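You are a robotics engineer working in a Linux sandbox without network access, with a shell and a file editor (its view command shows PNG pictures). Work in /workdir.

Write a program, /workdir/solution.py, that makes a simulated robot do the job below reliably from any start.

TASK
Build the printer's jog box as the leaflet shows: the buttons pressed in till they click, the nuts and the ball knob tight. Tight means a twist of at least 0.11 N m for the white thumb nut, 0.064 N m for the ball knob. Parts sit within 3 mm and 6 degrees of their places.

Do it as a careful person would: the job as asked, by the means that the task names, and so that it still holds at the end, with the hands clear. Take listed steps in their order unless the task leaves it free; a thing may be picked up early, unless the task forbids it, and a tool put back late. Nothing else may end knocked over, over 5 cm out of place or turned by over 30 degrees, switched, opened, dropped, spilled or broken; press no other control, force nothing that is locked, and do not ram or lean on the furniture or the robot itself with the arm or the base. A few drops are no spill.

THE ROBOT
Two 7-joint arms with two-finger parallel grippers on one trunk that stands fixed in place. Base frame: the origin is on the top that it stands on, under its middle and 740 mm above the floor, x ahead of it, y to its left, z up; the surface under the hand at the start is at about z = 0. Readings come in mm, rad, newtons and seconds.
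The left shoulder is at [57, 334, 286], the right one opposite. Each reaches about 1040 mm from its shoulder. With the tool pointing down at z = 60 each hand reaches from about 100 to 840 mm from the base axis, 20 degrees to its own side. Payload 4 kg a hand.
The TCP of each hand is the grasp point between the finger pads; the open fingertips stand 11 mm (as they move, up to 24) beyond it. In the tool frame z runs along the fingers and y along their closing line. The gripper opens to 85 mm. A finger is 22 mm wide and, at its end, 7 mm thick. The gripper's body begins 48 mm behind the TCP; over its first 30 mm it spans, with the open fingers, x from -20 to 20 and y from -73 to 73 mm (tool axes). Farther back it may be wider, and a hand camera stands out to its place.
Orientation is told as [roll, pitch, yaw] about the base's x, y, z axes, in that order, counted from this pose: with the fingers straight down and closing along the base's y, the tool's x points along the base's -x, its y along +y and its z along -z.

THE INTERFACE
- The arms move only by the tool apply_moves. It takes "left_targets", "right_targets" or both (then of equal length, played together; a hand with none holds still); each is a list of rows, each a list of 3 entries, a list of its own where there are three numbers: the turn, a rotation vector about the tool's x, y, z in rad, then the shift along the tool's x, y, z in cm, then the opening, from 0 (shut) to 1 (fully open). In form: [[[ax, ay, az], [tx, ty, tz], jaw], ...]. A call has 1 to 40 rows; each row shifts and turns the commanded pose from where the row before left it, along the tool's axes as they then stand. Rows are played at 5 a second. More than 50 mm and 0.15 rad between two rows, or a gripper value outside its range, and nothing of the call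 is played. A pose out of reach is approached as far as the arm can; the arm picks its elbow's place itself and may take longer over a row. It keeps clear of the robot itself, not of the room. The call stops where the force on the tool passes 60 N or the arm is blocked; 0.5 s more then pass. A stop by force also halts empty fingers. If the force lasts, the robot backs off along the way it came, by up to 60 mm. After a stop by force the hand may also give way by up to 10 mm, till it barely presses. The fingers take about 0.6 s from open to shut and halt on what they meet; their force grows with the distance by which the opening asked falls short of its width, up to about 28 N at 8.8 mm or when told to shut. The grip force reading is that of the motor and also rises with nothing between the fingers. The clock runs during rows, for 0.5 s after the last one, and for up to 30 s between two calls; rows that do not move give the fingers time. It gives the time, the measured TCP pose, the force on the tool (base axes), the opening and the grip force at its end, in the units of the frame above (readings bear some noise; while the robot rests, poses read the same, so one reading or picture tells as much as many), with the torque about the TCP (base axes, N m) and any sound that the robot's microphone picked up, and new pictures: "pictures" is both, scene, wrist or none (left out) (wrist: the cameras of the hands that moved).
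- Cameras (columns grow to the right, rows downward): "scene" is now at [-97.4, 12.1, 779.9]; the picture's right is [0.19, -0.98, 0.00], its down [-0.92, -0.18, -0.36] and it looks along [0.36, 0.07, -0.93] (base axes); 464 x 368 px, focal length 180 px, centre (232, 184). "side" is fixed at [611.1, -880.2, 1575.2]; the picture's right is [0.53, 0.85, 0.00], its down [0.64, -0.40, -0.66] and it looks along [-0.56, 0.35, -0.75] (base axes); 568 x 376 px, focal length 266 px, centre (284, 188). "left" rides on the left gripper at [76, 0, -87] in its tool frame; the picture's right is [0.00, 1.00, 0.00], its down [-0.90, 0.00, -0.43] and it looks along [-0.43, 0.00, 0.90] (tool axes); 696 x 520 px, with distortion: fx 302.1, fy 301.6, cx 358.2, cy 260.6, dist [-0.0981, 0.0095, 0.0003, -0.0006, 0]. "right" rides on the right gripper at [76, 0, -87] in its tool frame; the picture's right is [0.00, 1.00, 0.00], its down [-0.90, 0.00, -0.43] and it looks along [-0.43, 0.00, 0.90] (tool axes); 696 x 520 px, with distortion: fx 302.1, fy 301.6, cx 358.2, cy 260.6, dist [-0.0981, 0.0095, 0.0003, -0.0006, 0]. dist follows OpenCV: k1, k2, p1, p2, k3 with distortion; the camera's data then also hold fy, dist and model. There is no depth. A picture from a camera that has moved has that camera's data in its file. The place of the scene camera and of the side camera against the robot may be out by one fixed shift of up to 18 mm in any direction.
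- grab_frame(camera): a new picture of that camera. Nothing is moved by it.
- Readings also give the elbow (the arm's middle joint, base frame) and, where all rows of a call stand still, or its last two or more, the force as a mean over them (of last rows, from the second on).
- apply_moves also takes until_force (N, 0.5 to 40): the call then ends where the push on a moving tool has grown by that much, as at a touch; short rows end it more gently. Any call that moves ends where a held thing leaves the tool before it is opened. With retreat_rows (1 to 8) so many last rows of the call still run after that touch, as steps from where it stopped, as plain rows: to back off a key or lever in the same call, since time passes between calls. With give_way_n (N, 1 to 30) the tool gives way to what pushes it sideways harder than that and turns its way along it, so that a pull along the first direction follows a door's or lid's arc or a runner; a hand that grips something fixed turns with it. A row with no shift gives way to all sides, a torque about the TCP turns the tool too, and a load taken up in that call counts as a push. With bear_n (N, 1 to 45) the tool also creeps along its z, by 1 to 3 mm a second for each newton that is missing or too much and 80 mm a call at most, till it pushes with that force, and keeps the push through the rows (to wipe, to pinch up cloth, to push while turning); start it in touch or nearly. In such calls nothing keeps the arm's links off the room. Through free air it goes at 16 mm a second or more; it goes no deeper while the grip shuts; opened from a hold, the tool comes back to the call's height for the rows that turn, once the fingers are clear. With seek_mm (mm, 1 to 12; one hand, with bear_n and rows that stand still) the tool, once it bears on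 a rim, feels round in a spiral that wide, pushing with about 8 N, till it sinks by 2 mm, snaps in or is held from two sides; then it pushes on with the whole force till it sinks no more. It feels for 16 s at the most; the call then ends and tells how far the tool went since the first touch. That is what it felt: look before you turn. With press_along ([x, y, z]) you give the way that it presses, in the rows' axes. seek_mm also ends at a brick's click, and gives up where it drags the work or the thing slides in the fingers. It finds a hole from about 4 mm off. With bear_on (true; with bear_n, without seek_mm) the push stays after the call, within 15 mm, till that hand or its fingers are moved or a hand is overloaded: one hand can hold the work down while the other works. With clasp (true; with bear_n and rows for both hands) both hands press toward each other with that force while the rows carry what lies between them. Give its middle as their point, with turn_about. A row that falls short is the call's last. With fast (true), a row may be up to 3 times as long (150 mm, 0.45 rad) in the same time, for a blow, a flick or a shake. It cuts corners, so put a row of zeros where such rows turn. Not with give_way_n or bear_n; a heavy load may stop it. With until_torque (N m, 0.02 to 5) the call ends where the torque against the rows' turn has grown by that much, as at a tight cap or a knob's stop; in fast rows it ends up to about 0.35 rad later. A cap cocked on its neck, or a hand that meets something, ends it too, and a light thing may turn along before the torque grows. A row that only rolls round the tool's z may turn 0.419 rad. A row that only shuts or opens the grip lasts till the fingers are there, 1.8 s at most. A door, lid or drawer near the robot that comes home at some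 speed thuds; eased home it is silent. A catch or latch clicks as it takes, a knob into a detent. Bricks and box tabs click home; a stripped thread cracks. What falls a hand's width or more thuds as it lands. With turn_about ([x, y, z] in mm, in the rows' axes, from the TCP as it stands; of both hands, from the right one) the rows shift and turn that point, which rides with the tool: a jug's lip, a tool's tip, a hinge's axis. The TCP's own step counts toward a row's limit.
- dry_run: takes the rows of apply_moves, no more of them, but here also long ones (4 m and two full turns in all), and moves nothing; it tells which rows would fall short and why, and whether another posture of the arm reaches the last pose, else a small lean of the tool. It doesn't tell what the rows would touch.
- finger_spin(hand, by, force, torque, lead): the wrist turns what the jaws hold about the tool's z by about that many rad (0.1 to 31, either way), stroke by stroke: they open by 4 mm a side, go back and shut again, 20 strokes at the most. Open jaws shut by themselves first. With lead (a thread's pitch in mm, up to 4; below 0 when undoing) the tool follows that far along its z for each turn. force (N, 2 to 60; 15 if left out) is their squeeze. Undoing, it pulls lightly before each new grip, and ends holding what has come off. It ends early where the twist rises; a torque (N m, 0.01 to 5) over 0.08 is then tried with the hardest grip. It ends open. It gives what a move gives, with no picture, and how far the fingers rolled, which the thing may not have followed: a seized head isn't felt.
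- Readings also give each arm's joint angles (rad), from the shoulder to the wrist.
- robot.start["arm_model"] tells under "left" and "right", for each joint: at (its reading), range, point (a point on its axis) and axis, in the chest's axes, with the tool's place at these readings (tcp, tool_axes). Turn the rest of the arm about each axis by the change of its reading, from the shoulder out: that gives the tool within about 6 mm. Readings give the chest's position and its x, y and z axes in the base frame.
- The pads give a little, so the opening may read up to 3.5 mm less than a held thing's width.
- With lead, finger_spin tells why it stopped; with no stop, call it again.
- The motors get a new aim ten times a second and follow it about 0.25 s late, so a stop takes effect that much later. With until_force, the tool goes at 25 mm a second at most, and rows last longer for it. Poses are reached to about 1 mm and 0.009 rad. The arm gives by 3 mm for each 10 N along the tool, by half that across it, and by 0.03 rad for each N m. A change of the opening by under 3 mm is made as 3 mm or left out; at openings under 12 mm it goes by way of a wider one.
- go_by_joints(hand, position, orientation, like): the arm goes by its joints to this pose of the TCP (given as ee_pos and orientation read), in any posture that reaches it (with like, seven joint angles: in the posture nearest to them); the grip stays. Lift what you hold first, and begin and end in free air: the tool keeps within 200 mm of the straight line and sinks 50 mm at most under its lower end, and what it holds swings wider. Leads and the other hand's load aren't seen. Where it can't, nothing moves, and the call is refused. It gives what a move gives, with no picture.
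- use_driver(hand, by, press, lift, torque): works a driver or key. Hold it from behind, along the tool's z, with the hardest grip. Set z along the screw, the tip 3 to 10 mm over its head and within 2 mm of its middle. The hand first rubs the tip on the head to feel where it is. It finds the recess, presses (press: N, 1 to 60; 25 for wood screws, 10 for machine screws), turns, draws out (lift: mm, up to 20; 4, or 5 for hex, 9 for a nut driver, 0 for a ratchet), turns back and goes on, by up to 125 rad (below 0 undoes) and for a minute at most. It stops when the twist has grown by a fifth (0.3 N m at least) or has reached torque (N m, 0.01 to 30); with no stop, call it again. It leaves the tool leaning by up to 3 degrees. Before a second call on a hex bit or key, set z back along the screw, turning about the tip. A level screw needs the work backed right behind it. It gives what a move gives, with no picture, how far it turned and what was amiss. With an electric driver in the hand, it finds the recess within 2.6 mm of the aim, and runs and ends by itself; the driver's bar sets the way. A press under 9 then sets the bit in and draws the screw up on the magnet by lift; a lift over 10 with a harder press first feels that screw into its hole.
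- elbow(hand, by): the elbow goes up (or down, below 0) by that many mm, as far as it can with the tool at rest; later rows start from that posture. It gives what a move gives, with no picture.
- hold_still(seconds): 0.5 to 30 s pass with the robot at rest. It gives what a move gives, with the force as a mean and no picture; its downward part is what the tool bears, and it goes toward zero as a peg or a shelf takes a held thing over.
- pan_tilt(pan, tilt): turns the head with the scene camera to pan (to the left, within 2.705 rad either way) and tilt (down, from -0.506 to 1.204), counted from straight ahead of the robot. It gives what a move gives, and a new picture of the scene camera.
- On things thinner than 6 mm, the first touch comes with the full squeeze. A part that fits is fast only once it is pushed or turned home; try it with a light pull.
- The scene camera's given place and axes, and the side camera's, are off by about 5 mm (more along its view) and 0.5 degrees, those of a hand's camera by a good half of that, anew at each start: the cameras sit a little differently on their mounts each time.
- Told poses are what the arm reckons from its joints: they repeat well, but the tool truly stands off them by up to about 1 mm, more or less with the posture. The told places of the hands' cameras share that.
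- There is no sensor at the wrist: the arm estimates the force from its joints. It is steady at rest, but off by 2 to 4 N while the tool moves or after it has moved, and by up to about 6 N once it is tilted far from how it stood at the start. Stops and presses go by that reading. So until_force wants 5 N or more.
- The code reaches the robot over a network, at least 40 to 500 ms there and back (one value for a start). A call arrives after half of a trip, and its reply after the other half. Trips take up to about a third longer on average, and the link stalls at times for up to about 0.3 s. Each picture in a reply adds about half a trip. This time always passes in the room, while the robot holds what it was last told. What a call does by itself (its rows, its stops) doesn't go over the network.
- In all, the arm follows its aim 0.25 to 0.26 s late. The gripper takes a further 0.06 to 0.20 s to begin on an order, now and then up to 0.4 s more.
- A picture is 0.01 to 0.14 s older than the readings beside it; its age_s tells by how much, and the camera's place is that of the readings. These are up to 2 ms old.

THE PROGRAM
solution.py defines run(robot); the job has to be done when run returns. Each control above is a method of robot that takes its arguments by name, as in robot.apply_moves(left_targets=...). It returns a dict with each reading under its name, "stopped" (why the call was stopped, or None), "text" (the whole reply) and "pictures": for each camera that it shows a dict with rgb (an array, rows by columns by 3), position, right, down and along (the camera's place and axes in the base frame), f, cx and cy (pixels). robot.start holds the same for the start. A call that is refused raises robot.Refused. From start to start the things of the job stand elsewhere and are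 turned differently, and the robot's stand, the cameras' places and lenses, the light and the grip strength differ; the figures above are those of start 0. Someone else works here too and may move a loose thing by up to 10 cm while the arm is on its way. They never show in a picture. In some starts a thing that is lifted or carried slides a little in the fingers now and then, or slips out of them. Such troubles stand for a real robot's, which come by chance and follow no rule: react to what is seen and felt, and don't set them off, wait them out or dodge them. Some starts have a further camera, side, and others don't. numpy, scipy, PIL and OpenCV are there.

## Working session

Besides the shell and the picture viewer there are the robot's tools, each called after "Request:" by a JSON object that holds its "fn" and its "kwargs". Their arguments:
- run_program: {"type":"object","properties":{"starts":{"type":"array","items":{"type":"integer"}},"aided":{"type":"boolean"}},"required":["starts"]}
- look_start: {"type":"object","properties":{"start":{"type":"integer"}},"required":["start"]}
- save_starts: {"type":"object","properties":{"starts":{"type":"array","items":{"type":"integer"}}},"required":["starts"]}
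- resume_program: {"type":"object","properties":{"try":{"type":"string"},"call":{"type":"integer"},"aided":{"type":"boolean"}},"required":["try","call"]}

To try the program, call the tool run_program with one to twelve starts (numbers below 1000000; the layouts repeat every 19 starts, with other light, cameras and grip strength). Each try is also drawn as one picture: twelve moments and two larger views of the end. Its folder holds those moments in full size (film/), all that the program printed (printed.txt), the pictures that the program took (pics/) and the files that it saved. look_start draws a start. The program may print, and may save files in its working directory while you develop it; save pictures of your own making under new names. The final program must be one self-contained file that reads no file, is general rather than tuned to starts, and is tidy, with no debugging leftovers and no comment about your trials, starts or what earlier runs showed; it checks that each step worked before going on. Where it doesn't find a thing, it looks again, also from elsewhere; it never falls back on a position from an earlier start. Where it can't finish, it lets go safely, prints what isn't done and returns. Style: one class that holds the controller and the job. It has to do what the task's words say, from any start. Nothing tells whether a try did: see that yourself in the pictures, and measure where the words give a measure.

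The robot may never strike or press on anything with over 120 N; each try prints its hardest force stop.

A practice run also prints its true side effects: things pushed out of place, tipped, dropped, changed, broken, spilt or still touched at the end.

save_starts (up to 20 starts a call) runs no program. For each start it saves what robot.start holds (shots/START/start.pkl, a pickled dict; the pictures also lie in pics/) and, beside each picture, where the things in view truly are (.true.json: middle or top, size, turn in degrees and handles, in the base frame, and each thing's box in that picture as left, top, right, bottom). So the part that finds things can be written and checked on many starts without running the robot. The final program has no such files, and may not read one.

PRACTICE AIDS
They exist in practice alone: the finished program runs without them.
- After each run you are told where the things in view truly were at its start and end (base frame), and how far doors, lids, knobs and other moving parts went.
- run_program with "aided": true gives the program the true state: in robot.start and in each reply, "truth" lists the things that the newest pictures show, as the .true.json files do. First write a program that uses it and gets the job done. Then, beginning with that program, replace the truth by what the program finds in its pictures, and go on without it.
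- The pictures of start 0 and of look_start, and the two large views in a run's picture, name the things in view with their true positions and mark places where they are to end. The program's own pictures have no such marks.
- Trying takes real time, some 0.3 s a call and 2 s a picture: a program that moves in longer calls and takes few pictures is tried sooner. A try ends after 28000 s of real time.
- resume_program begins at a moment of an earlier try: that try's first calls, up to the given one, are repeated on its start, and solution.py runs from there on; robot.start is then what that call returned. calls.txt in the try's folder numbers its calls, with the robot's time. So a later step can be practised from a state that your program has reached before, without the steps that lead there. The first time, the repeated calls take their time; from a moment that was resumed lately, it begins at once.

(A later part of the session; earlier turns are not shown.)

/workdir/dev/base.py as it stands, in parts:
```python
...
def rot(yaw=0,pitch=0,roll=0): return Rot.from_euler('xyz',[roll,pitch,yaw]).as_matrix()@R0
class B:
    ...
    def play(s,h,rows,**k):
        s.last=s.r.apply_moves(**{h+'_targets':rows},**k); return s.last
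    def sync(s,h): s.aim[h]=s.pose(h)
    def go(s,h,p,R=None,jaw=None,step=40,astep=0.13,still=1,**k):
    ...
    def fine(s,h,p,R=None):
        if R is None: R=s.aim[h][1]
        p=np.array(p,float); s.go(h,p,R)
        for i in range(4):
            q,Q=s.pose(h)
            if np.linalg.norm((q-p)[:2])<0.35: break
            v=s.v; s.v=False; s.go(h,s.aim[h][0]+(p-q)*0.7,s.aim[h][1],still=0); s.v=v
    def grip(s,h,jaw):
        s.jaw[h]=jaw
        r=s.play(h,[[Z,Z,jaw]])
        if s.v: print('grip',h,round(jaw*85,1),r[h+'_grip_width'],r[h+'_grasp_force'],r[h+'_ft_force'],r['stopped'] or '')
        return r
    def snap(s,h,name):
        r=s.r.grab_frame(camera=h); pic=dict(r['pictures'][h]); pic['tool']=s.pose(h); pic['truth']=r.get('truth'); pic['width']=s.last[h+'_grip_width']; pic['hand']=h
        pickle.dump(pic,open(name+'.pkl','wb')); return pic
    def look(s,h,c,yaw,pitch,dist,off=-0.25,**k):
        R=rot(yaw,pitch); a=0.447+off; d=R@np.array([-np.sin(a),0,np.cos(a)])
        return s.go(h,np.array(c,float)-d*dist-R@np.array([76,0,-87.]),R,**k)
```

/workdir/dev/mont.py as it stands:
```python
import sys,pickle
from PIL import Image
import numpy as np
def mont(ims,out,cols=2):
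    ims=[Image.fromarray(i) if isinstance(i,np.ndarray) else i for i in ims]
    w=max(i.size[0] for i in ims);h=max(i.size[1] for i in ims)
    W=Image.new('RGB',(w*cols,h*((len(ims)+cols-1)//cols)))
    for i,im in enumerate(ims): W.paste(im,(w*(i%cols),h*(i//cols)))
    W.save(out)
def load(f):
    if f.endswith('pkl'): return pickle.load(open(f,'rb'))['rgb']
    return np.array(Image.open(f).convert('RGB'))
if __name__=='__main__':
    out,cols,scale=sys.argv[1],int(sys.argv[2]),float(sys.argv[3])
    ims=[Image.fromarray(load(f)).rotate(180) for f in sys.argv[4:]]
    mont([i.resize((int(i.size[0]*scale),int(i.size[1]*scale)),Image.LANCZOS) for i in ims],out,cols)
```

View /tmp/b.png

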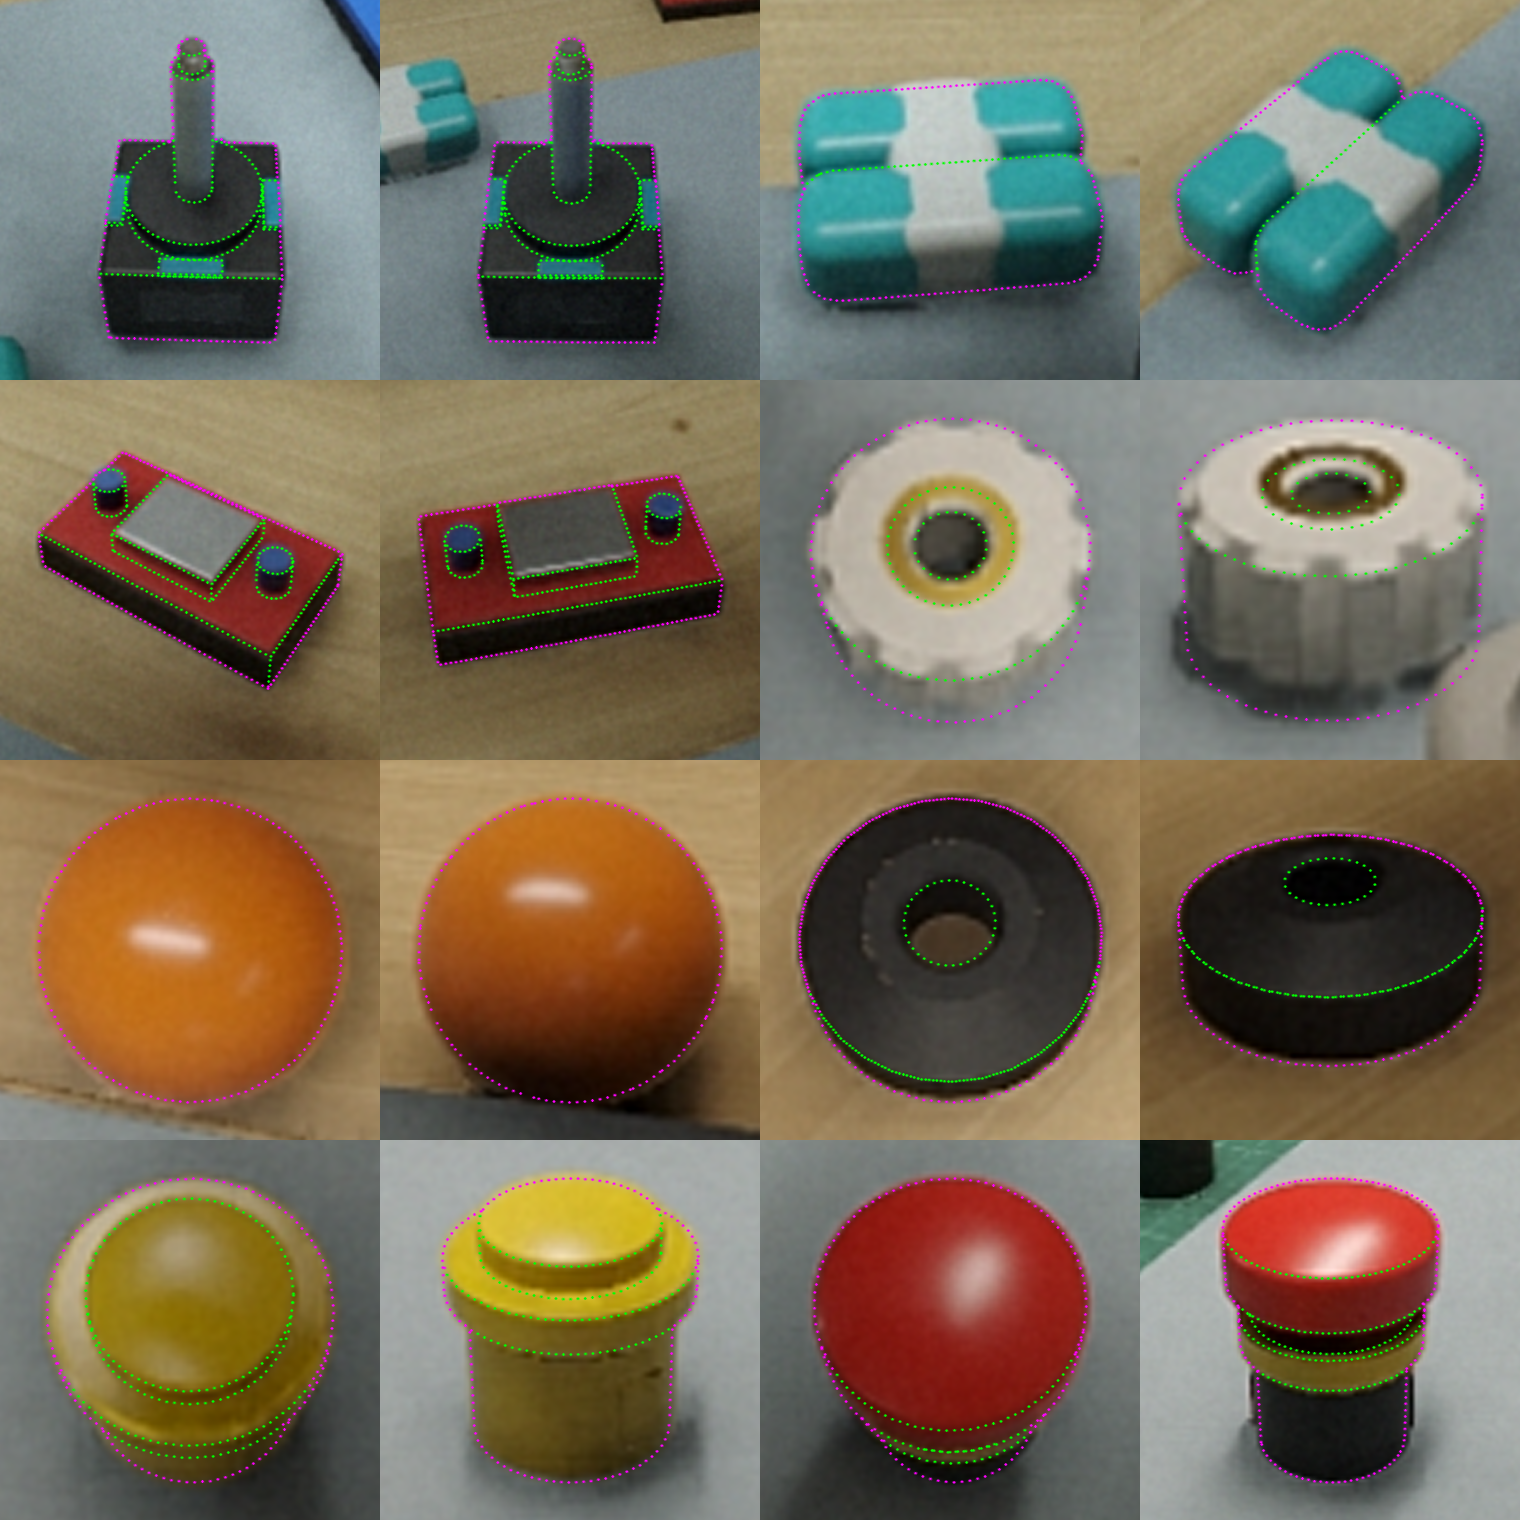

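```bash
cd /workdir
cat >> dev/base.py <<'EOF'
def tip(w): return float(np.interp(w,[0,12,25,40,55,70,85],[24.2,24.3,24,22.4,20,15.9,10.8]))
def say(r,h,tag):
    t=r['text'].split('\n'); ex=[l for l in t if not l.startswith(('left_','right_','chest','head','t:','left joints','right joints'))]
    print(tag,'t',r['t'],r[h+'_ee_pos'],r[h+'_orientation'],'F',r[h+'_ft_force'],'M',r[h+'_moment'],'w',r[h+'_grip_width'],r[h+'_grasp_force'],'|',' | '.join(ex)[:420])
def truth(b,h,name):
    p=b.snap(h,'t_%s_%d'%(name.replace(' ','_'),b.last['t']))
    for t in p['truth'] or []:
        if name in t['name']: print('   TRUTH',{k:v for k,v in t.items() if k not in('size','box')})
def pick(b,h,c,foot,tipz,w,yaw,up=150,op=12):
    z=foot+tipz+tip(w)
    b.go(h,[c[0],c[1],up],rot(yaw),jaw=(w+op)/85); b.go(h,[c[0],c[1],z+15]); b.fine(h,[c[0],c[1],z]); r=b.grip(h,0); say(r,h,'gripped'); b.go(h,[c[0],c[1],up],step=25)
    return z-foot
def lower(b,h,c,z0,z1,yaw,up=150,force=6):
    b.go(h,[c[0],c[1],up],rot(yaw),step=30); b.fine(h,[c[0],c[1],z0]); say(b.last,h,'over')
    r=b.go(h,b.aim[h][0]+[0,0,z1-z0],step=1.0,until_force=force); say(r,h,'lowered to %.1f'%z1); return r
def seek(b,h,n=10,mm=4):
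    r=b.play(h,[[Z,Z,b.jaw[h]]]*2,bear_n=n,seek_mm=mm); b.sync(h); say(r,h,'seek'); return r
def release(b,h,w,up=150):
    b.grip(h,w/85); p=b.aim[h][0]; b.go(h,[p[0],p[1],up])
def press(b,h,c,top,force,depth=15):
    b.go(h,[c[0],c[1],top+24+12],jaw=0); b.go(h,[c[0],c[1],top+24+2])
    r=b.go(h,[c[0],c[1],top+24-depth],step=1.0,until_force=force); say(r,h,'press top=%.1f'%(r[h+'_ee_pos'][2]-24.2)); return r
EOF
cat > dev/e4.py <<'EOF'
def run(robot):
    b=B(robot); h='left'; b.v=False; pi=np.pi
    b.go('right',[400,-300,300],rot())
    # radio with a leaning tool
    yaw=np.radians(83); lean=0.6; R=rot(yaw+pi,-lean); c=np.array([155,425,0.])
    zt=R[:,2]; print(zt)
    p=c+[0,0,8.0]-zt*24
    b.go(h,[300,430,250],rot(yaw+pi),jaw=40/85)
    b.go(h,p-zt*60,R); b.fine(h,p); say(b.grip(h,0),h,'radio'); b.go(h,p+[0,0,40]); 
    d=np.array([180,105,0]);b.go(h,p+d+[0,0,40]); say(b.go(h,p+d+[0,0,-3],step=1.0,until_force=6),h,'put'); b.grip(h,40/85); b.go(h,b.aim[h][0]-zt*80)
    truth(b,h,'radio')
    g=pick(b,h,(335,530),0,3.5,26,yaw+pi)
    b.go(h,[340,300,170]);r=lower(b,h,(340,36),20+g+3,20+g-3.2,pi); 
    if r['stopped']: seek(b,h)
    release(b,h,32,100); truth(b,h,'radio'); press(b,h,(340,36),25,8); b.go(h,[340,36,170]); truth(b,h,'radio')
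    # battery
    b.go(h,[330,200,200],rot(pi)); R=rot(np.radians(-87),0)
    b.go('left',[420,420,260],rot(pi/2))
    h='right'; b.go(h,[330,0,260],rot(np.radians(-87)))
    g=pick(b,h,(206,297),8,5,34,np.radians(-87),up=170)
    b.go(h,[300,100,170]);r=lower(b,h,(340,92+1.5),20+g+3,20+g-4.5,pi)
    if r['stopped']: seek(b,h)
    release(b,h,40,100); truth(b,h,'battery'); press(b,h,(340,92),29,8); b.go(h,[340,92,170]); truth(b,h,'battery')
    g=pick(b,h,(267,335),8,17,42,np.radians(-107),up=190)
    r=lower(b,h,(340,160),20+g+3,20+g-10,pi,up=190)
    if r['ee_pos' if 0 else h+'_ee_pos'][2]>20+g-4: seek(b,h)
    release(b,h,50,190); truth(b,h,'joystick')
    b.go(h,[400,-300,300],rot(pi/2))
    h='left'
    g=pick(b,h,(465,350),20,8,14,pi/2,up=190); truth(b,h,'panel')
    b.go(h,[398,100,190],step=15); truth(b,h,'panel')
    b.fine(h,[398,100,68+g]); truth(b,h,'panel')
    r=lower(b,h,(398,100),67+g,52+g,pi/2,up=68+g); truth(b,h,'panel')
    if r[h+'_ee_pos'][2]>57+g: seek(b,h); truth(b,h,'panel')
    release(b,h,26,190); truth(b,h,'panel')
    b.go(h,[400,400,300])
EOF
cat dev/base.py dev/e4.py > solution.py
```

```text
(no output)
```

Request:
{"fn": "run_program", "kwargs": {"starts": [0], "aided": true}}

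```text
start 0: the program ran to its end; ended at 211 s after 121 calls; force stops 0; side effects: none; picture: runs/005_start0/film.png
truly, at the start (base frame, mm): joystick unit middle [267.0, 335.0, 47.0], turned 73.0 degrees; battery block middle [206.0, 297.0, 17.0], turned -177.0 degrees; button panel middle [407.0, 350.0, 33.0], turned -90.0 degrees; dust collar middle [462.0, -331.0, 6.0], turned -13.0 degrees; white thumb nut middle [408.0, -74.0, 15.0], turned 68.0 degrees; white thumb nut middle [452.0, -90.0, 15.0], turned 29.0 degrees; ball knob middle [501.0, -203.0, 15.0], turned 121.0 degrees; white push button middle [144.0, -44.0, 14.0], turned -134.0 degrees; green push button middle [296.0, -309.0, 14.0], turned -59.0 degrees; yellow push button middle [293.0, -135.0, 22.0], turned -49.0 degrees; black push button middle [170.0, -134.0, 14.0], turned -116.0 degrees; black push button middle [62.0, -104.0, 14.0], turned -149.0 degrees; stop button middle [254.0, -218.0, 28.0], turned 22.0 degrees; jog box leaflet middle [616.0, 109.0, 133.0], turned -91.0 degrees; jog box case middle [340.0, 100.0, 36.0], turned -90.0 degrees; jog box parts board middle [340.0, 100.0, 10.0], turned -90.0 degrees
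truly, at the end (base frame, mm): joystick unit middle [344.0, 154.0, 51.0], turned 0.0 degrees; battery block middle [224.0, 299.0, 17.0], turned -142.0 degrees; radio module middle [345.0, 30.0, 19.0], turned -90.0 degrees; button panel middle [345.0, 94.0, 67.0], turned -90.0 degrees; dust collar middle [462.0, -331.0, 6.0], turned -13.0 degrees; white thumb nut middle [408.0, -74.0, 15.0], turned 68.0 degrees; white thumb nut middle [452.0, -90.0, 15.0], turned 29.0 degrees; ball knob middle [501.0, -203.0, 15.0], turned 121.0 degrees; white push button middle [144.0, -44.0, 14.0], turned -134.0 degrees; green push button middle [296.0, -309.0, 14.0], turned -59.0 degrees; yellow push button middle [293.0, -135.0, 22.0], turned -49.0 degrees; black push button middle [170.0, -134.0, 14.0], turned -116.0 degrees; black push button middle [62.0, -104.0, 14.0], turned -149.0 degrees; stop button middle [254.0, -218.0, 28.0], turned 22.0 degrees; yellow cloth middle [309.0, -531.0, 21.0], its own corners [[252.0, -595.0, 1.0], [227.0, -528.0, 1.0], [382.0, -540.0, 1.0], [358.0, -645.0, 2.0]], 24% lying open; jog box case middle [345.0, 94.0, 36.0], turned -90.0 degrees
] w 42.2 t 149.8 stopped in row 5 (right hand): the force on the tool changed by as muc 
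lowered to 49.1 t 149.8 [340.3, 159.4, 64.1] [-0.002, 0.002, -3.136] F [-2.1, -1.7, 0.9] M [0.16, -0.26, 0.03] w 42.2 27.5 | stopped in row 5 (right hand): the force on the tool changed by as much as was asked; the commanded pose now lies on the row's line, as far along as the tool got
seek t 156.6 [346.1, 154.2, 56.4] [0.003, -0.002, 3.136] F [-0.4, -1.4, 1.9] M [0.12, -0.2, 0.17] w 42.2 27.7 | the right tool went since the first touch: [4.7, -4.8, -7.8] | stopped in row 2 (right hand): it sank and bears again, or is held from two sides; the commanded pose is now the measured one
   TRUTH {'name': 'joystick unit', 'centre': [346.0, 154.0, 51.0], 'yaw': 0.0, 'tilt': 0, 'foot_top_z': [12.0, 90.0]}
gripped t 172.8 [464.4, 350.6, 51.9] [-0.005, 0.002, 1.569] F [0.5, 1.0, 3.2] M [-0.13, 0.04, -0.09] w 15.2 27.9 | 
   TRUTH {'name': 'button panel', 'centre': [409.0, 350.0, 171.0], 'yaw': -90.0, 'tilt': 0, 'foot_top_z': [158.0, 184.0]}
   TRUTH {'name': 'button panel', 'centre': [341.0, 100.0, 170.0], 'yaw': -90.0, 'tilt': 0, 'foot_top_z': [158.0, 183.0]}
   TRUTH {'name': 'button panel', 'centre': [342.0, 100.0, 81.0], 'yaw': -90.0, 'tilt': 0, 'foot_top_z': [68.0, 94.0]}
over t 190.8 [397.7, 99.8, 99.3] [-0.007, 0.002, 1.569] F [-0.3, 1.5, 1.1] M [-0.19, -0.15, 0.03] w 14.8 27.6 | 
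go left [398.9 100.4  83.8] err [-0.7 -0.7 13.2] [-0.    -0.006 -0.002] F [1.2, 1.2, -0.2] w 14.8 t 192.6 stopped in row 6 (left hand): the force on the tool changed by as much 
lowered to 84.3 t 192.6 [398.2, 99.7, 97.0] [-0.006, 0.0, 1.569] F [1.2, 1.2, -0.2] M [-0.18, 0.09, 0.03] w 14.8 27.8 | stopped in row 6 (left hand): the force on the tool changed by as much as was asked; the commanded pose now lies on the row's line, as far along as the tool got
   TRUTH {'name': 'button panel', 'centre': [343.0, 99.0, 77.0], 'yaw': -90.0, 'tilt': 0, 'foot_top_z': [65.0, 90.0]}
seek t 205.0 [400.1, 94.2, 85.7] [0.002, -0.017, 1.573] F [0.0, 1.7, 2.6] M [-0.31, -0.05, -0.07] w 14.8 27.4 | the left tool went since the first touch: [1.7, -5.1, -10.5] | stopped in row 2 (left hand): it sank and bears again, or is held from two sides; the commanded pose is now the measured one
   TRUTH {'name': 'button panel', 'centre': [345.0, 94.0, 67.0], 'yaw': -90.0, 'tilt': 0, 'foot_top_z': [54.0, 79.0]}
   TRUTH {'name': 'button panel', 'centre': [345.0, 94.0, 67.0], 'yaw': -90.0, 'tilt': 0, 'foot_top_z': [54.0, 79.0]}
```

```bash
cd /workdir; cat $(ls -d runs/* | tail -1)/printed.txt | cut -c1-520
```

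```text
[-0.06881261 -0.56043371 -0.82533561]
radio t 16.0 [156.9, 438.7, 26.6] [0.002, -0.602, -1.693] F [-0.2, 2.1, 0.3] M [-0.32, 0.26, 0.31] w 25.9 28.0 | 
go left [336.7 543.5  24.8] err [0.5 2.4 1.5] [-0.002  0.    -0.   ] F [0.3, 1.4, 1.8] w 25.9 t 29.7 stopped in row 3 (left hand): the force on the tool changed by as much 
put t 29.7 [337.2, 545.9, 26.3] [0.0, -0.602, -1.693] F [0.3, 1.4, 1.8] M [-0.23, -0.11, 0.02] w 25.9 27.6 | stopped in row 3 (left hand): the force on the tool changed by as much as was asked; the commanded pose now lies on the row's line, as far along as the tool got
   TRUTH {'name': 'radio module', 'centre': [336.0, 532.0, 7.0], 'yaw': -7.0, 'tilt': 0, 'foot_top_z': [0.0, 14.0]}
gripped t 39.5 [335.0, 529.9, 27.6] [0.005, 0.002, -1.698] F [0.0, 1.8, 1.5] M [-0.1, -0.08, 0.1] w 26.3 28.0 | 
over t 50.5 [339.9, 36.0, 50.3] [0.002, 0.001, 3.14] F [-0.6, 0.2, 0.8] M [0.04, 0.08, 0.01] w 25.9 27.8 | 
go left [340.7  36.6  45.2] err [-0.5 -0.5  2.4] [-0.002 -0.001 -0.001] F [-0.6, 1.0, 2.9] w 25.9 t 52.4 stopped in row 6 (left hand): the force on the tool changed by as much 
lowered to 44.2 t 52.4 [340.2, 36.1, 47.6] [0.002, 0.001, 3.141] F [-0.6, 1.0, 2.9] M [-0.13, 0.0, 0.04] w 25.9 28.4 | stopped in row 6 (left hand): the force on the tool changed by as much as was asked; the commanded pose now lies on the row's line, as far along as the tool got
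seek t 69.6 [333.6, 34.1, 43.4] [0.002, 0.0, 3.14] F [4.0, -3.2, 9.9] M [0.08, 0.2, -0.17] w 25.9 27.6 | the left tool went since the first touch: [-6.5, -1.9, -4.0]
go left [333.6  34.1 100. ] err [-2.9  3.6 -3.7] [ 0.006  0.011 -0.002] F [0.6, 1.6, 0.7] w 31.8 t 72.6  
   TRUTH {'name': 'radio module', 'centre': [336.0, 33.0, 19.0], 'yaw': -90.0, 'tilt': 0, 'foot_top_z': [12.0, 26.0]}
go left [340.  36.  34.] err [ 0.8  0.5 15.2] [0. 0. 0.] F [0.3, 1.9, 3.5] w 0.0 t 76.7 stopped in row 6 (left hand): the force on the tool changed by as much 
press top=25.0 t 76.7 [340.8, 36.5, 49.2] [-0.004, -0.011, 3.138] F [0.3, 1.9, 3.5] M [-0.28, 0.21, -0.12] w 0.0 17.6 | stopped in row 6 (left hand): the force on the tool changed by as much as was asked; the commanded pose now lies on the row's line, as far along as the tool got
   TRUTH {'name': 'radio module', 'centre': [336.0, 33.0, 19.0], 'yaw': -90.0, 'tilt': 0, 'foot_top_z': [12.0, 26.0]}
gripped t 99.3 [205.3, 297.5, 36.2] [0.0, -0.002, -1.515] F [-0.2, -1.5, 0.5] M [0.2, -0.18, -0.04] w 34.0 27.6 | 
go right [206. 297. 170.] err [-0.1  0.3 -7.8] [ 0.002 -0.002  0.003] F [0.3, -0.5, -1.2] w 0.0 t 101.3 stopped in row 7 (right hand): the held thing left the tool; the comma 
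over t 112.6 [339.5, 94.0, 51.2] [0.0, 0.004, -3.14] F [-1.2, -1.8, -1.3] M [0.43, -0.32, 0.13] w 0.0 22.7 | 
lowered to 43.5 t 114.8 [339.7, 93.5, 44.0] [0.0, 0.004, -3.14] F [-1.9, -2.1, 0.9] M [0.29, -0.26, 0.24] w 0.0 22.6 | 
   TRUTH {'name': 'battery block', 'centre': [224.0, 299.0, 17.0], 'yaw': -142.0, 'tilt': 0, 'foot_top_z': [8.0, 25.0]}
press top=14.3 t 123.9 [339.3, 92.0, 38.5] [0.0, 0.004, -3.14] F [-0.3, -0.7, 0.8] M [-0.02, 0.09, 0.08] w 0.0 22.3 | 
   TRUTH {'name': 'battery block', 'centre': [224.0, 299.0, 17.0], 'yaw': -142.0, 'tilt': 0, 'foot_top_z': [8.0, 25.0]}
gripped t 137.3 [266.8, 335.0, 46.6] [-0.002, -0.002, -1.869] F [-0.3, -1.3, 0.6] M [0.13, -0.15, 0.02] w 42.2 27.5 | 
go right [340.3 159.4  60.5] err [-1.1  1.3  3.8] [ 0.002 -0.003  0.002] F [-1.7, -1.6, 6.5] w 42.2 t 145.8  
go right [340.3 159.8  61.2] err [-1.   0.9  3.1] [-0.     0.001  0.002] F [-3.9, -2.0, 11.5] w 42.2 t 147.5  
over t 148.3 [339.4, 160.7, 64.3] [-0.003, 0.003, -3.138] F [-4.3, -1.2, 12.7] M [0.1, -0.29, 0.19] w 42.2 27.9 | 
go right [339.8 160.2  49.7] err [ 0.5 -0.8 14.4] [-0.     0.     0.002] F [-2.1, -1.7, 0.9] w 42.2 t 149.8 stopped in row 5 (right hand): the force on the tool changed by as muc 
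lowered to 49.1 t 149.8 [340.3, 159.4, 64.1] [-0.002, 0.002, -3.136] F [-2.1, -1.7, 0.9] M [0.16, -0.26, 0.03] w 42.2 27.5 | stopped in row 5 (right hand): the force on the tool changed by as much as was asked; the commanded pose now lies on the row's line, as far along as the tool got
seek t 156.6 [346.1, 154.2, 56.4] [0.003, -0.002, 3.136] F [-0.4, -1.4, 1.9] M [0.12, -0.2, 0.17] w 42.2 27.7 | the right tool went since the first touch: [4.7, -4.8, -7.8] | stopped in row 2 (right hand): it sank and bears again, or is held from two sides; the commanded pose is now the measured one
   TRUTH {'name': 'joystick unit', 'centre': [346.0, 154.0, 51.0], 'yaw': 0.0, 'tilt': 0, 'foot_top_z': [12.0, 90.0]}
gripped t 172.8 [464.4, 350.6, 51.9] [-0.005, 0.002, 1.569] F [0.5, 1.0, 3.2] M [-0.13, 0.04, -0.09] w 15.2 27.9 | 
   TRUTH {'name': 'button panel', 'centre': [409.0, 350.0, 171.0], 'yaw': -90.0, 'tilt': 0, 'foot_top_z': [158.0, 184.0]}
   TRUTH {'name': 'button panel', 'centre': [341.0, 100.0, 170.0], 'yaw': -90.0, 'tilt': 0, 'foot_top_z': [158.0, 183.0]}
   TRUTH {'name': 'button panel', 'centre': [342.0, 100.0, 81.0], 'yaw': -90.0, 'tilt': 0, 'foot_top_z': [68.0, 94.0]}
over t 190.8 [397.7, 99.8, 99.3] [-0.007, 0.002, 1.569] F [-0.3, 1.5, 1.1] M [-0.19, -0.15, 0.03] w 14.8 27.6 | 
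go left [398.9 100.4  83.8] err [-0.7 -0.7 13.2] [-0.    -0.006 -0.002] F [1.2, 1.2, -0.2] w 14.8 t 192.6 stopped in row 6 (left hand): the force on the tool changed by as much 
lowered to 84.3 t 192.6 [398.2, 99.7, 97.0] [-0.006, 0.0, 1.569] F [1.2, 1.2, -0.2] M [-0.18, 0.09, 0.03] w 14.8 27.8 | stopped in row 6 (left hand): the force on the tool changed by as much as was asked; the commanded pose now lies on the row's line, as far along as the tool got
   TRUTH {'name': 'button panel', 'centre': [343.0, 99.0, 77.0], 'yaw': -90.0, 'tilt': 0, 'foot_top_z': [65.0, 90.0]}
seek t 205.0 [400.1, 94.2, 85.7] [0.002, -0.017, 1.573] F [0.0, 1.7, 2.6] M [-0.31, -0.05, -0.07] w 14.8 27.4 | the left tool went since the first touch: [1.7, -5.1, -10.5] | stopped in row 2 (left hand): it sank and bears again, or is held from two sides; the commanded pose is now the measured one
   TRUTH {'name': 'button panel', 'centre': [345.0, 94.0, 67.0], 'yaw': -90.0, 'tilt': 0, 'foot_top_z': [54.0, 79.0]}
   TRUTH {'name': 'button panel', 'centre': [345.0, 94.0, 67.0], 'yaw': -90.0, 'tilt': 0, 'foot_top_z': [54.0, 79.0]}
```

```bash
cd /workdir
cat > dev/e5.py <<'EOF'
def run(robot):
    b=B(robot); h='right'; b.v=False; pi=np.pi; C=np.array([345,94.])
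    def spin(tag,**k):
        r=robot.finger_spin(hand=h,**k); b.last=r; b.sync(h); b.jaw[h]=r[h+'_grip_width']/85; say(r,h,tag); return r
    b.go(h,[400,-150,200],rot(-pi/2))
    b.look(h,[*C,59],-pi/2+0.0,0,200); b.snap(h,'p0')
    for k,(n,s) in enumerate([((408,-74),C+[51,-96]),((452,-90),C+[-51,96])]):
        yaw=-pi/2 if k==0 else pi/2+0.3
        g=pick(b,h,n,8,3,24,yaw,up=130); b.snap(h,'nuthold%d'%k)
        b.go(h,[*s,130]); b.fine(h,[*s,68+g]); b.snap(h,'nutover%d'%k)
        r=b.go(h,b.aim[h][0]+[0,0,-9],step=1.0,until_force=6); say(r,h,'nut down, bottom %.1f'%(r[h+'_ee_pos'][2]-g)); truth(b,h,'nut')
        for i in range(3):
            r=spin('spin',by=20 if k==0 else 31,torque=0.16,lead=1.0,force=15); truth(b,h,'t')
            if 'twist' in r['text'] or 'tight' in r['text']: break
        release(b,h,40,130)
    for k,(c,foot,hole,off) in enumerate([((293,-135),8,(-34,-82),0),((296,-309),0,(-34,-41),1.5)]):
        yaw=pi/2 if k==0 else -pi/2
        s=C+hole+[0,off]
        g=pick(b,h,c,foot,11,28,yaw,up=140); b.snap(h,'buthold%d'%k)
        b.go(h,[*s,140]); b.fine(h,[*s,62+g]); b.snap(h,'butover%d'%k)
        r=b.go(h,b.aim[h][0]+[0,0,-12.5],step=1.0,until_force=6); say(r,h,'button down, bottom %.1f'%(r[h+'_ee_pos'][2]-g)); truth(b,h,'push')
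        if r[h+'_ee_pos'][2]-g>57: seek(b,h)
        release(b,h,34,115); truth(b,h,'push')
        for f in (8,16,30):
            r=press(b,h,s,80,f,14)
            if 'click' in r['text']: break
        b.go(h,[*s,130]); truth(b,h,'push')
    yaw=-pi/2; s=C+[0,60]
    g=pick(b,h,(462,-331),0,2,32,yaw,up=150); b.go(h,[*s,150]); b.fine(h,[*s,93+g]); b.snap(h,'colover')
    r=b.go(h,b.aim[h][0]+[0,0,-33],step=2.0,until_force=6); say(r,h,'collar down, bottom %.1f'%(r[h+'_ee_pos'][2]-g)); truth(b,h,'collar')
    release(b,h,40,150); truth(b,h,'collar')
    g=pick(b,h,(501,-203),0,6,34,0.0,up=150); b.snap(h,'ballhold'); b.go(h,[*s,150],rot(yaw)); b.fine(h,[*s,93+g]); b.snap(h,'ballover')
    r=b.go(h,b.aim[h][0]+[0,0,-13],step=1.0,until_force=6); say(r,h,'ball down, bottom %.1f'%(r[h+'_ee_pos'][2]-g)); truth(b,h,'ball')
    for i in range(3):
        r=spin('spin',by=31,torque=0.1,lead=1.0,force=15); truth(b,h,'ball')
        if 'twist' in r['text'] or 'tight' in r['text']: break
    release(b,h,50,180); truth(b,h,'')
EOF
cat dev/base.py dev/e5.py > solution.py; tail -2 runs/005_start0/calls.txt
```

```text
120 208.3 s grab_frame
121 211.3 s apply_moves
```

Request:
{"fn": "resume_program", "kwargs": {"try": "005_start0", "call": 121, "aided": true}}

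```text
start 0: the program ran to its end; ended at 892 s after 165 calls; force stops 0; side effects: none; picture: runs/006_start0/film.png
truly, at the start (base frame, mm): joystick unit middle [267.0, 335.0, 47.0], turned 73.0 degrees; battery block middle [206.0, 297.0, 17.0], turned -177.0 degrees; button panel middle [407.0, 350.0, 33.0], turned -90.0 degrees; dust collar middle [462.0, -331.0, 6.0], turned -13.0 degrees; white thumb nut middle [408.0, -74.0, 15.0], turned 68.0 degrees; white thumb nut middle [452.0, -90.0, 15.0], turned 29.0 degrees; ball knob middle [501.0, -203.0, 15.0], turned 121.0 degrees; white push button middle [144.0, -44.0, 14.0], turned -134.0 degrees; green push button middle [296.0, -309.0, 14.0], turned -59.0 degrees; yellow push button middle [293.0, -135.0, 22.0], turned -49.0 degrees; black push button middle [170.0, -134.0, 14.0], turned -116.0 degrees; black push button middle [62.0, -104.0, 14.0], turned -149.0 degrees; stop button middle [254.0, -218.0, 28.0], turned 22.0 degrees; jog box leaflet middle [616.0, 109.0, 133.0], turned -91.0 degrees; jog box case middle [340.0, 100.0, 36.0], turned -90.0 degrees; jog box parts board middle [340.0, 100.0, 10.0], turned -90.0 degrees
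truly, at the end (base frame, mm): joystick unit middle [344.0, 154.0, 51.0], turned -2.0 degrees; battery block middle [224.0, 299.0, 17.0], turned -142.0 degrees; radio module middle [339.0, 30.0, 19.0], turned -92.0 degrees; button panel middle [341.0, 94.0, 67.0], turned -93.0 degrees; dust collar middle [344.0, 154.0, 65.0], turned -15.0 degrees; white thumb nut middle [388.0, -4.0, 66.0], turned -65.0 degrees; white thumb nut middle [295.0, 192.0, 66.0], turned -101.0 degrees; ball knob middle [344.0, 154.0, 99.0], turned -114.0 degrees; white push button middle [144.0, -44.0, 14.0], turned -134.0 degrees; green push button middle [305.0, 55.0, 57.0], turned -59.0 degrees; yellow push button middle [304.0, 14.0, 55.0], turned -54.0 degrees; black push button middle [170.0, -134.0, 14.0], turned -116.0 degrees; black push button middle [62.0, -104.0, 14.0], turned -149.0 degrees; stop button middle [254.0, -218.0, 28.0], turned 22.0 degrees; jog box case middle [341.0, 94.0, 36.0], turned -93.0 degrees; jog box parts board middle [340.0, 100.0, 10.0], turned -90.0 degrees
7.9] [-0.017, -0.011, 0.873] F [-1.3, -1.9, -1.1] M [0.09, -0.31, 0.07] w 48.5 0.1 | fingers rolled: 12.566 | strokes: 5
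   TRUTH {'name': 'ball knob', 'centre': [344.0, 154.0, 100.0], 'yaw': 178.0, 'tilt': 0, 'foot_top_z': [85.0, 115.0]}
spin t 888.8 [342.6, 153.8, 117.5] [-0.01, 0.021, 3.086] F [0.2, -2.5, -0.1] M [0.23, 0.14, 0.21] w 48.8 0.1 | fingers rolled: 4.712 | strokes: 4 | stopped: the twist at the wrist rose to the torque asked for
   TRUTH {'name': 'ball knob', 'centre': [344.0, 154.0, 99.0], 'yaw': -114.0, 'tilt': 0, 'foot_top_z': [84.0, 115.0]}
   TRUTH {'name': 'joystick unit', 'centre': [344.0, 154.0, 51.0], 'yaw': -2.0, 'tilt': 0, 'foot_top_z': [12.0, 90.0]}
   TRUTH {'name': 'battery block', 'centre': [224.0, 299.0, 17.0], 'yaw': -142.0, 'tilt': 0, 'foot_top_z': [8.0, 25.0]}
   TRUTH {'name': 'radio module', 'centre': [339.0, 30.0, 19.0], 'yaw': -92.0, 'tilt': 0, 'foot_top_z': [12.0, 26.0]}
   TRUTH {'name': 'button panel', 'centre': [341.0, 94.0, 67.0], 'yaw': -93.0, 'tilt': 0, 'foot_top_z': [54.0, 79.0]}
   TRUTH {'name': 'dust collar', 'centre': [344.0, 154.0, 65.0], 'yaw': -15.0, 'tilt': 0, 'foot_top_z': [59.0, 71.0]}
   TRUTH {'name': 'white thumb nut', 'centre': [388.0, -4.0, 66.0], 'yaw': -65.0, 'tilt': 0, 'foot_top_z': [59.0, 73.0]}
   TRUTH {'name': 'white thumb nut', 'centre': [295.0, 192.0, 66.0], 'yaw': -101.0, 'tilt': 0, 'foot_top_z': [59.0, 73.0]}
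   TRUTH {'name': 'ball knob', 'centre': [344.0, 154.0, 99.0], 'yaw': -114.0, 'tilt': 0, 'foot_top_z': [84.0, 115.0]}
   TRUTH {'name': 'white push button', 'centre': [144.0, -44.0, 14.0], 'yaw': -134.0, 'tilt': 0, 'foot_top_z': [0.0, 29.0]}
   TRUTH {'name': 'green push button', 'centre': [305.0, 55.0, 57.0], 'yaw': -59.0, 'tilt': 0, 'foot_top_z': [42.0, 71.0]}
   TRUTH {'name': 'yellow push button', 'centre': [304.0, 14.0, 55.0], 'yaw': -54.0, 'tilt': 0, 'foot_top_z': [41.0, 70.0]}
   TRUTH {'name': 'black push button', 'centre': [170.0, -134.0, 14.0], 'yaw': -116.0, 'tilt': 0, 'foot_top_z': [0.0, 29.0]}
   TRUTH {'name': 'black push button', 'centre': [62.0, -104.0, 14.0], 'yaw': -149.0, 'tilt': 0, 'foot_top_z': [0.0, 29.0]}
   TRUTH {'name': 'stop button', 'centre': [254.0, -218.0, 28.0], 'yaw': 22.0, 'tilt': 0, 'foot_top_z': [8.0, 49.0]}
   TRUTH {'name': 'jog box case', 'centre': [341.0, 94.0, 36.0], 'yaw': -93.0, 'tilt': 0, 'foot_top_z': [8.0, 65.0]}
   TRUTH {'name': 'jog box parts board', 'centre': [340.0, 100.0, 10.0], 'yaw': -90.0, 'tilt': 0, 'foot_top_z': [0.0, 20.0]}
```

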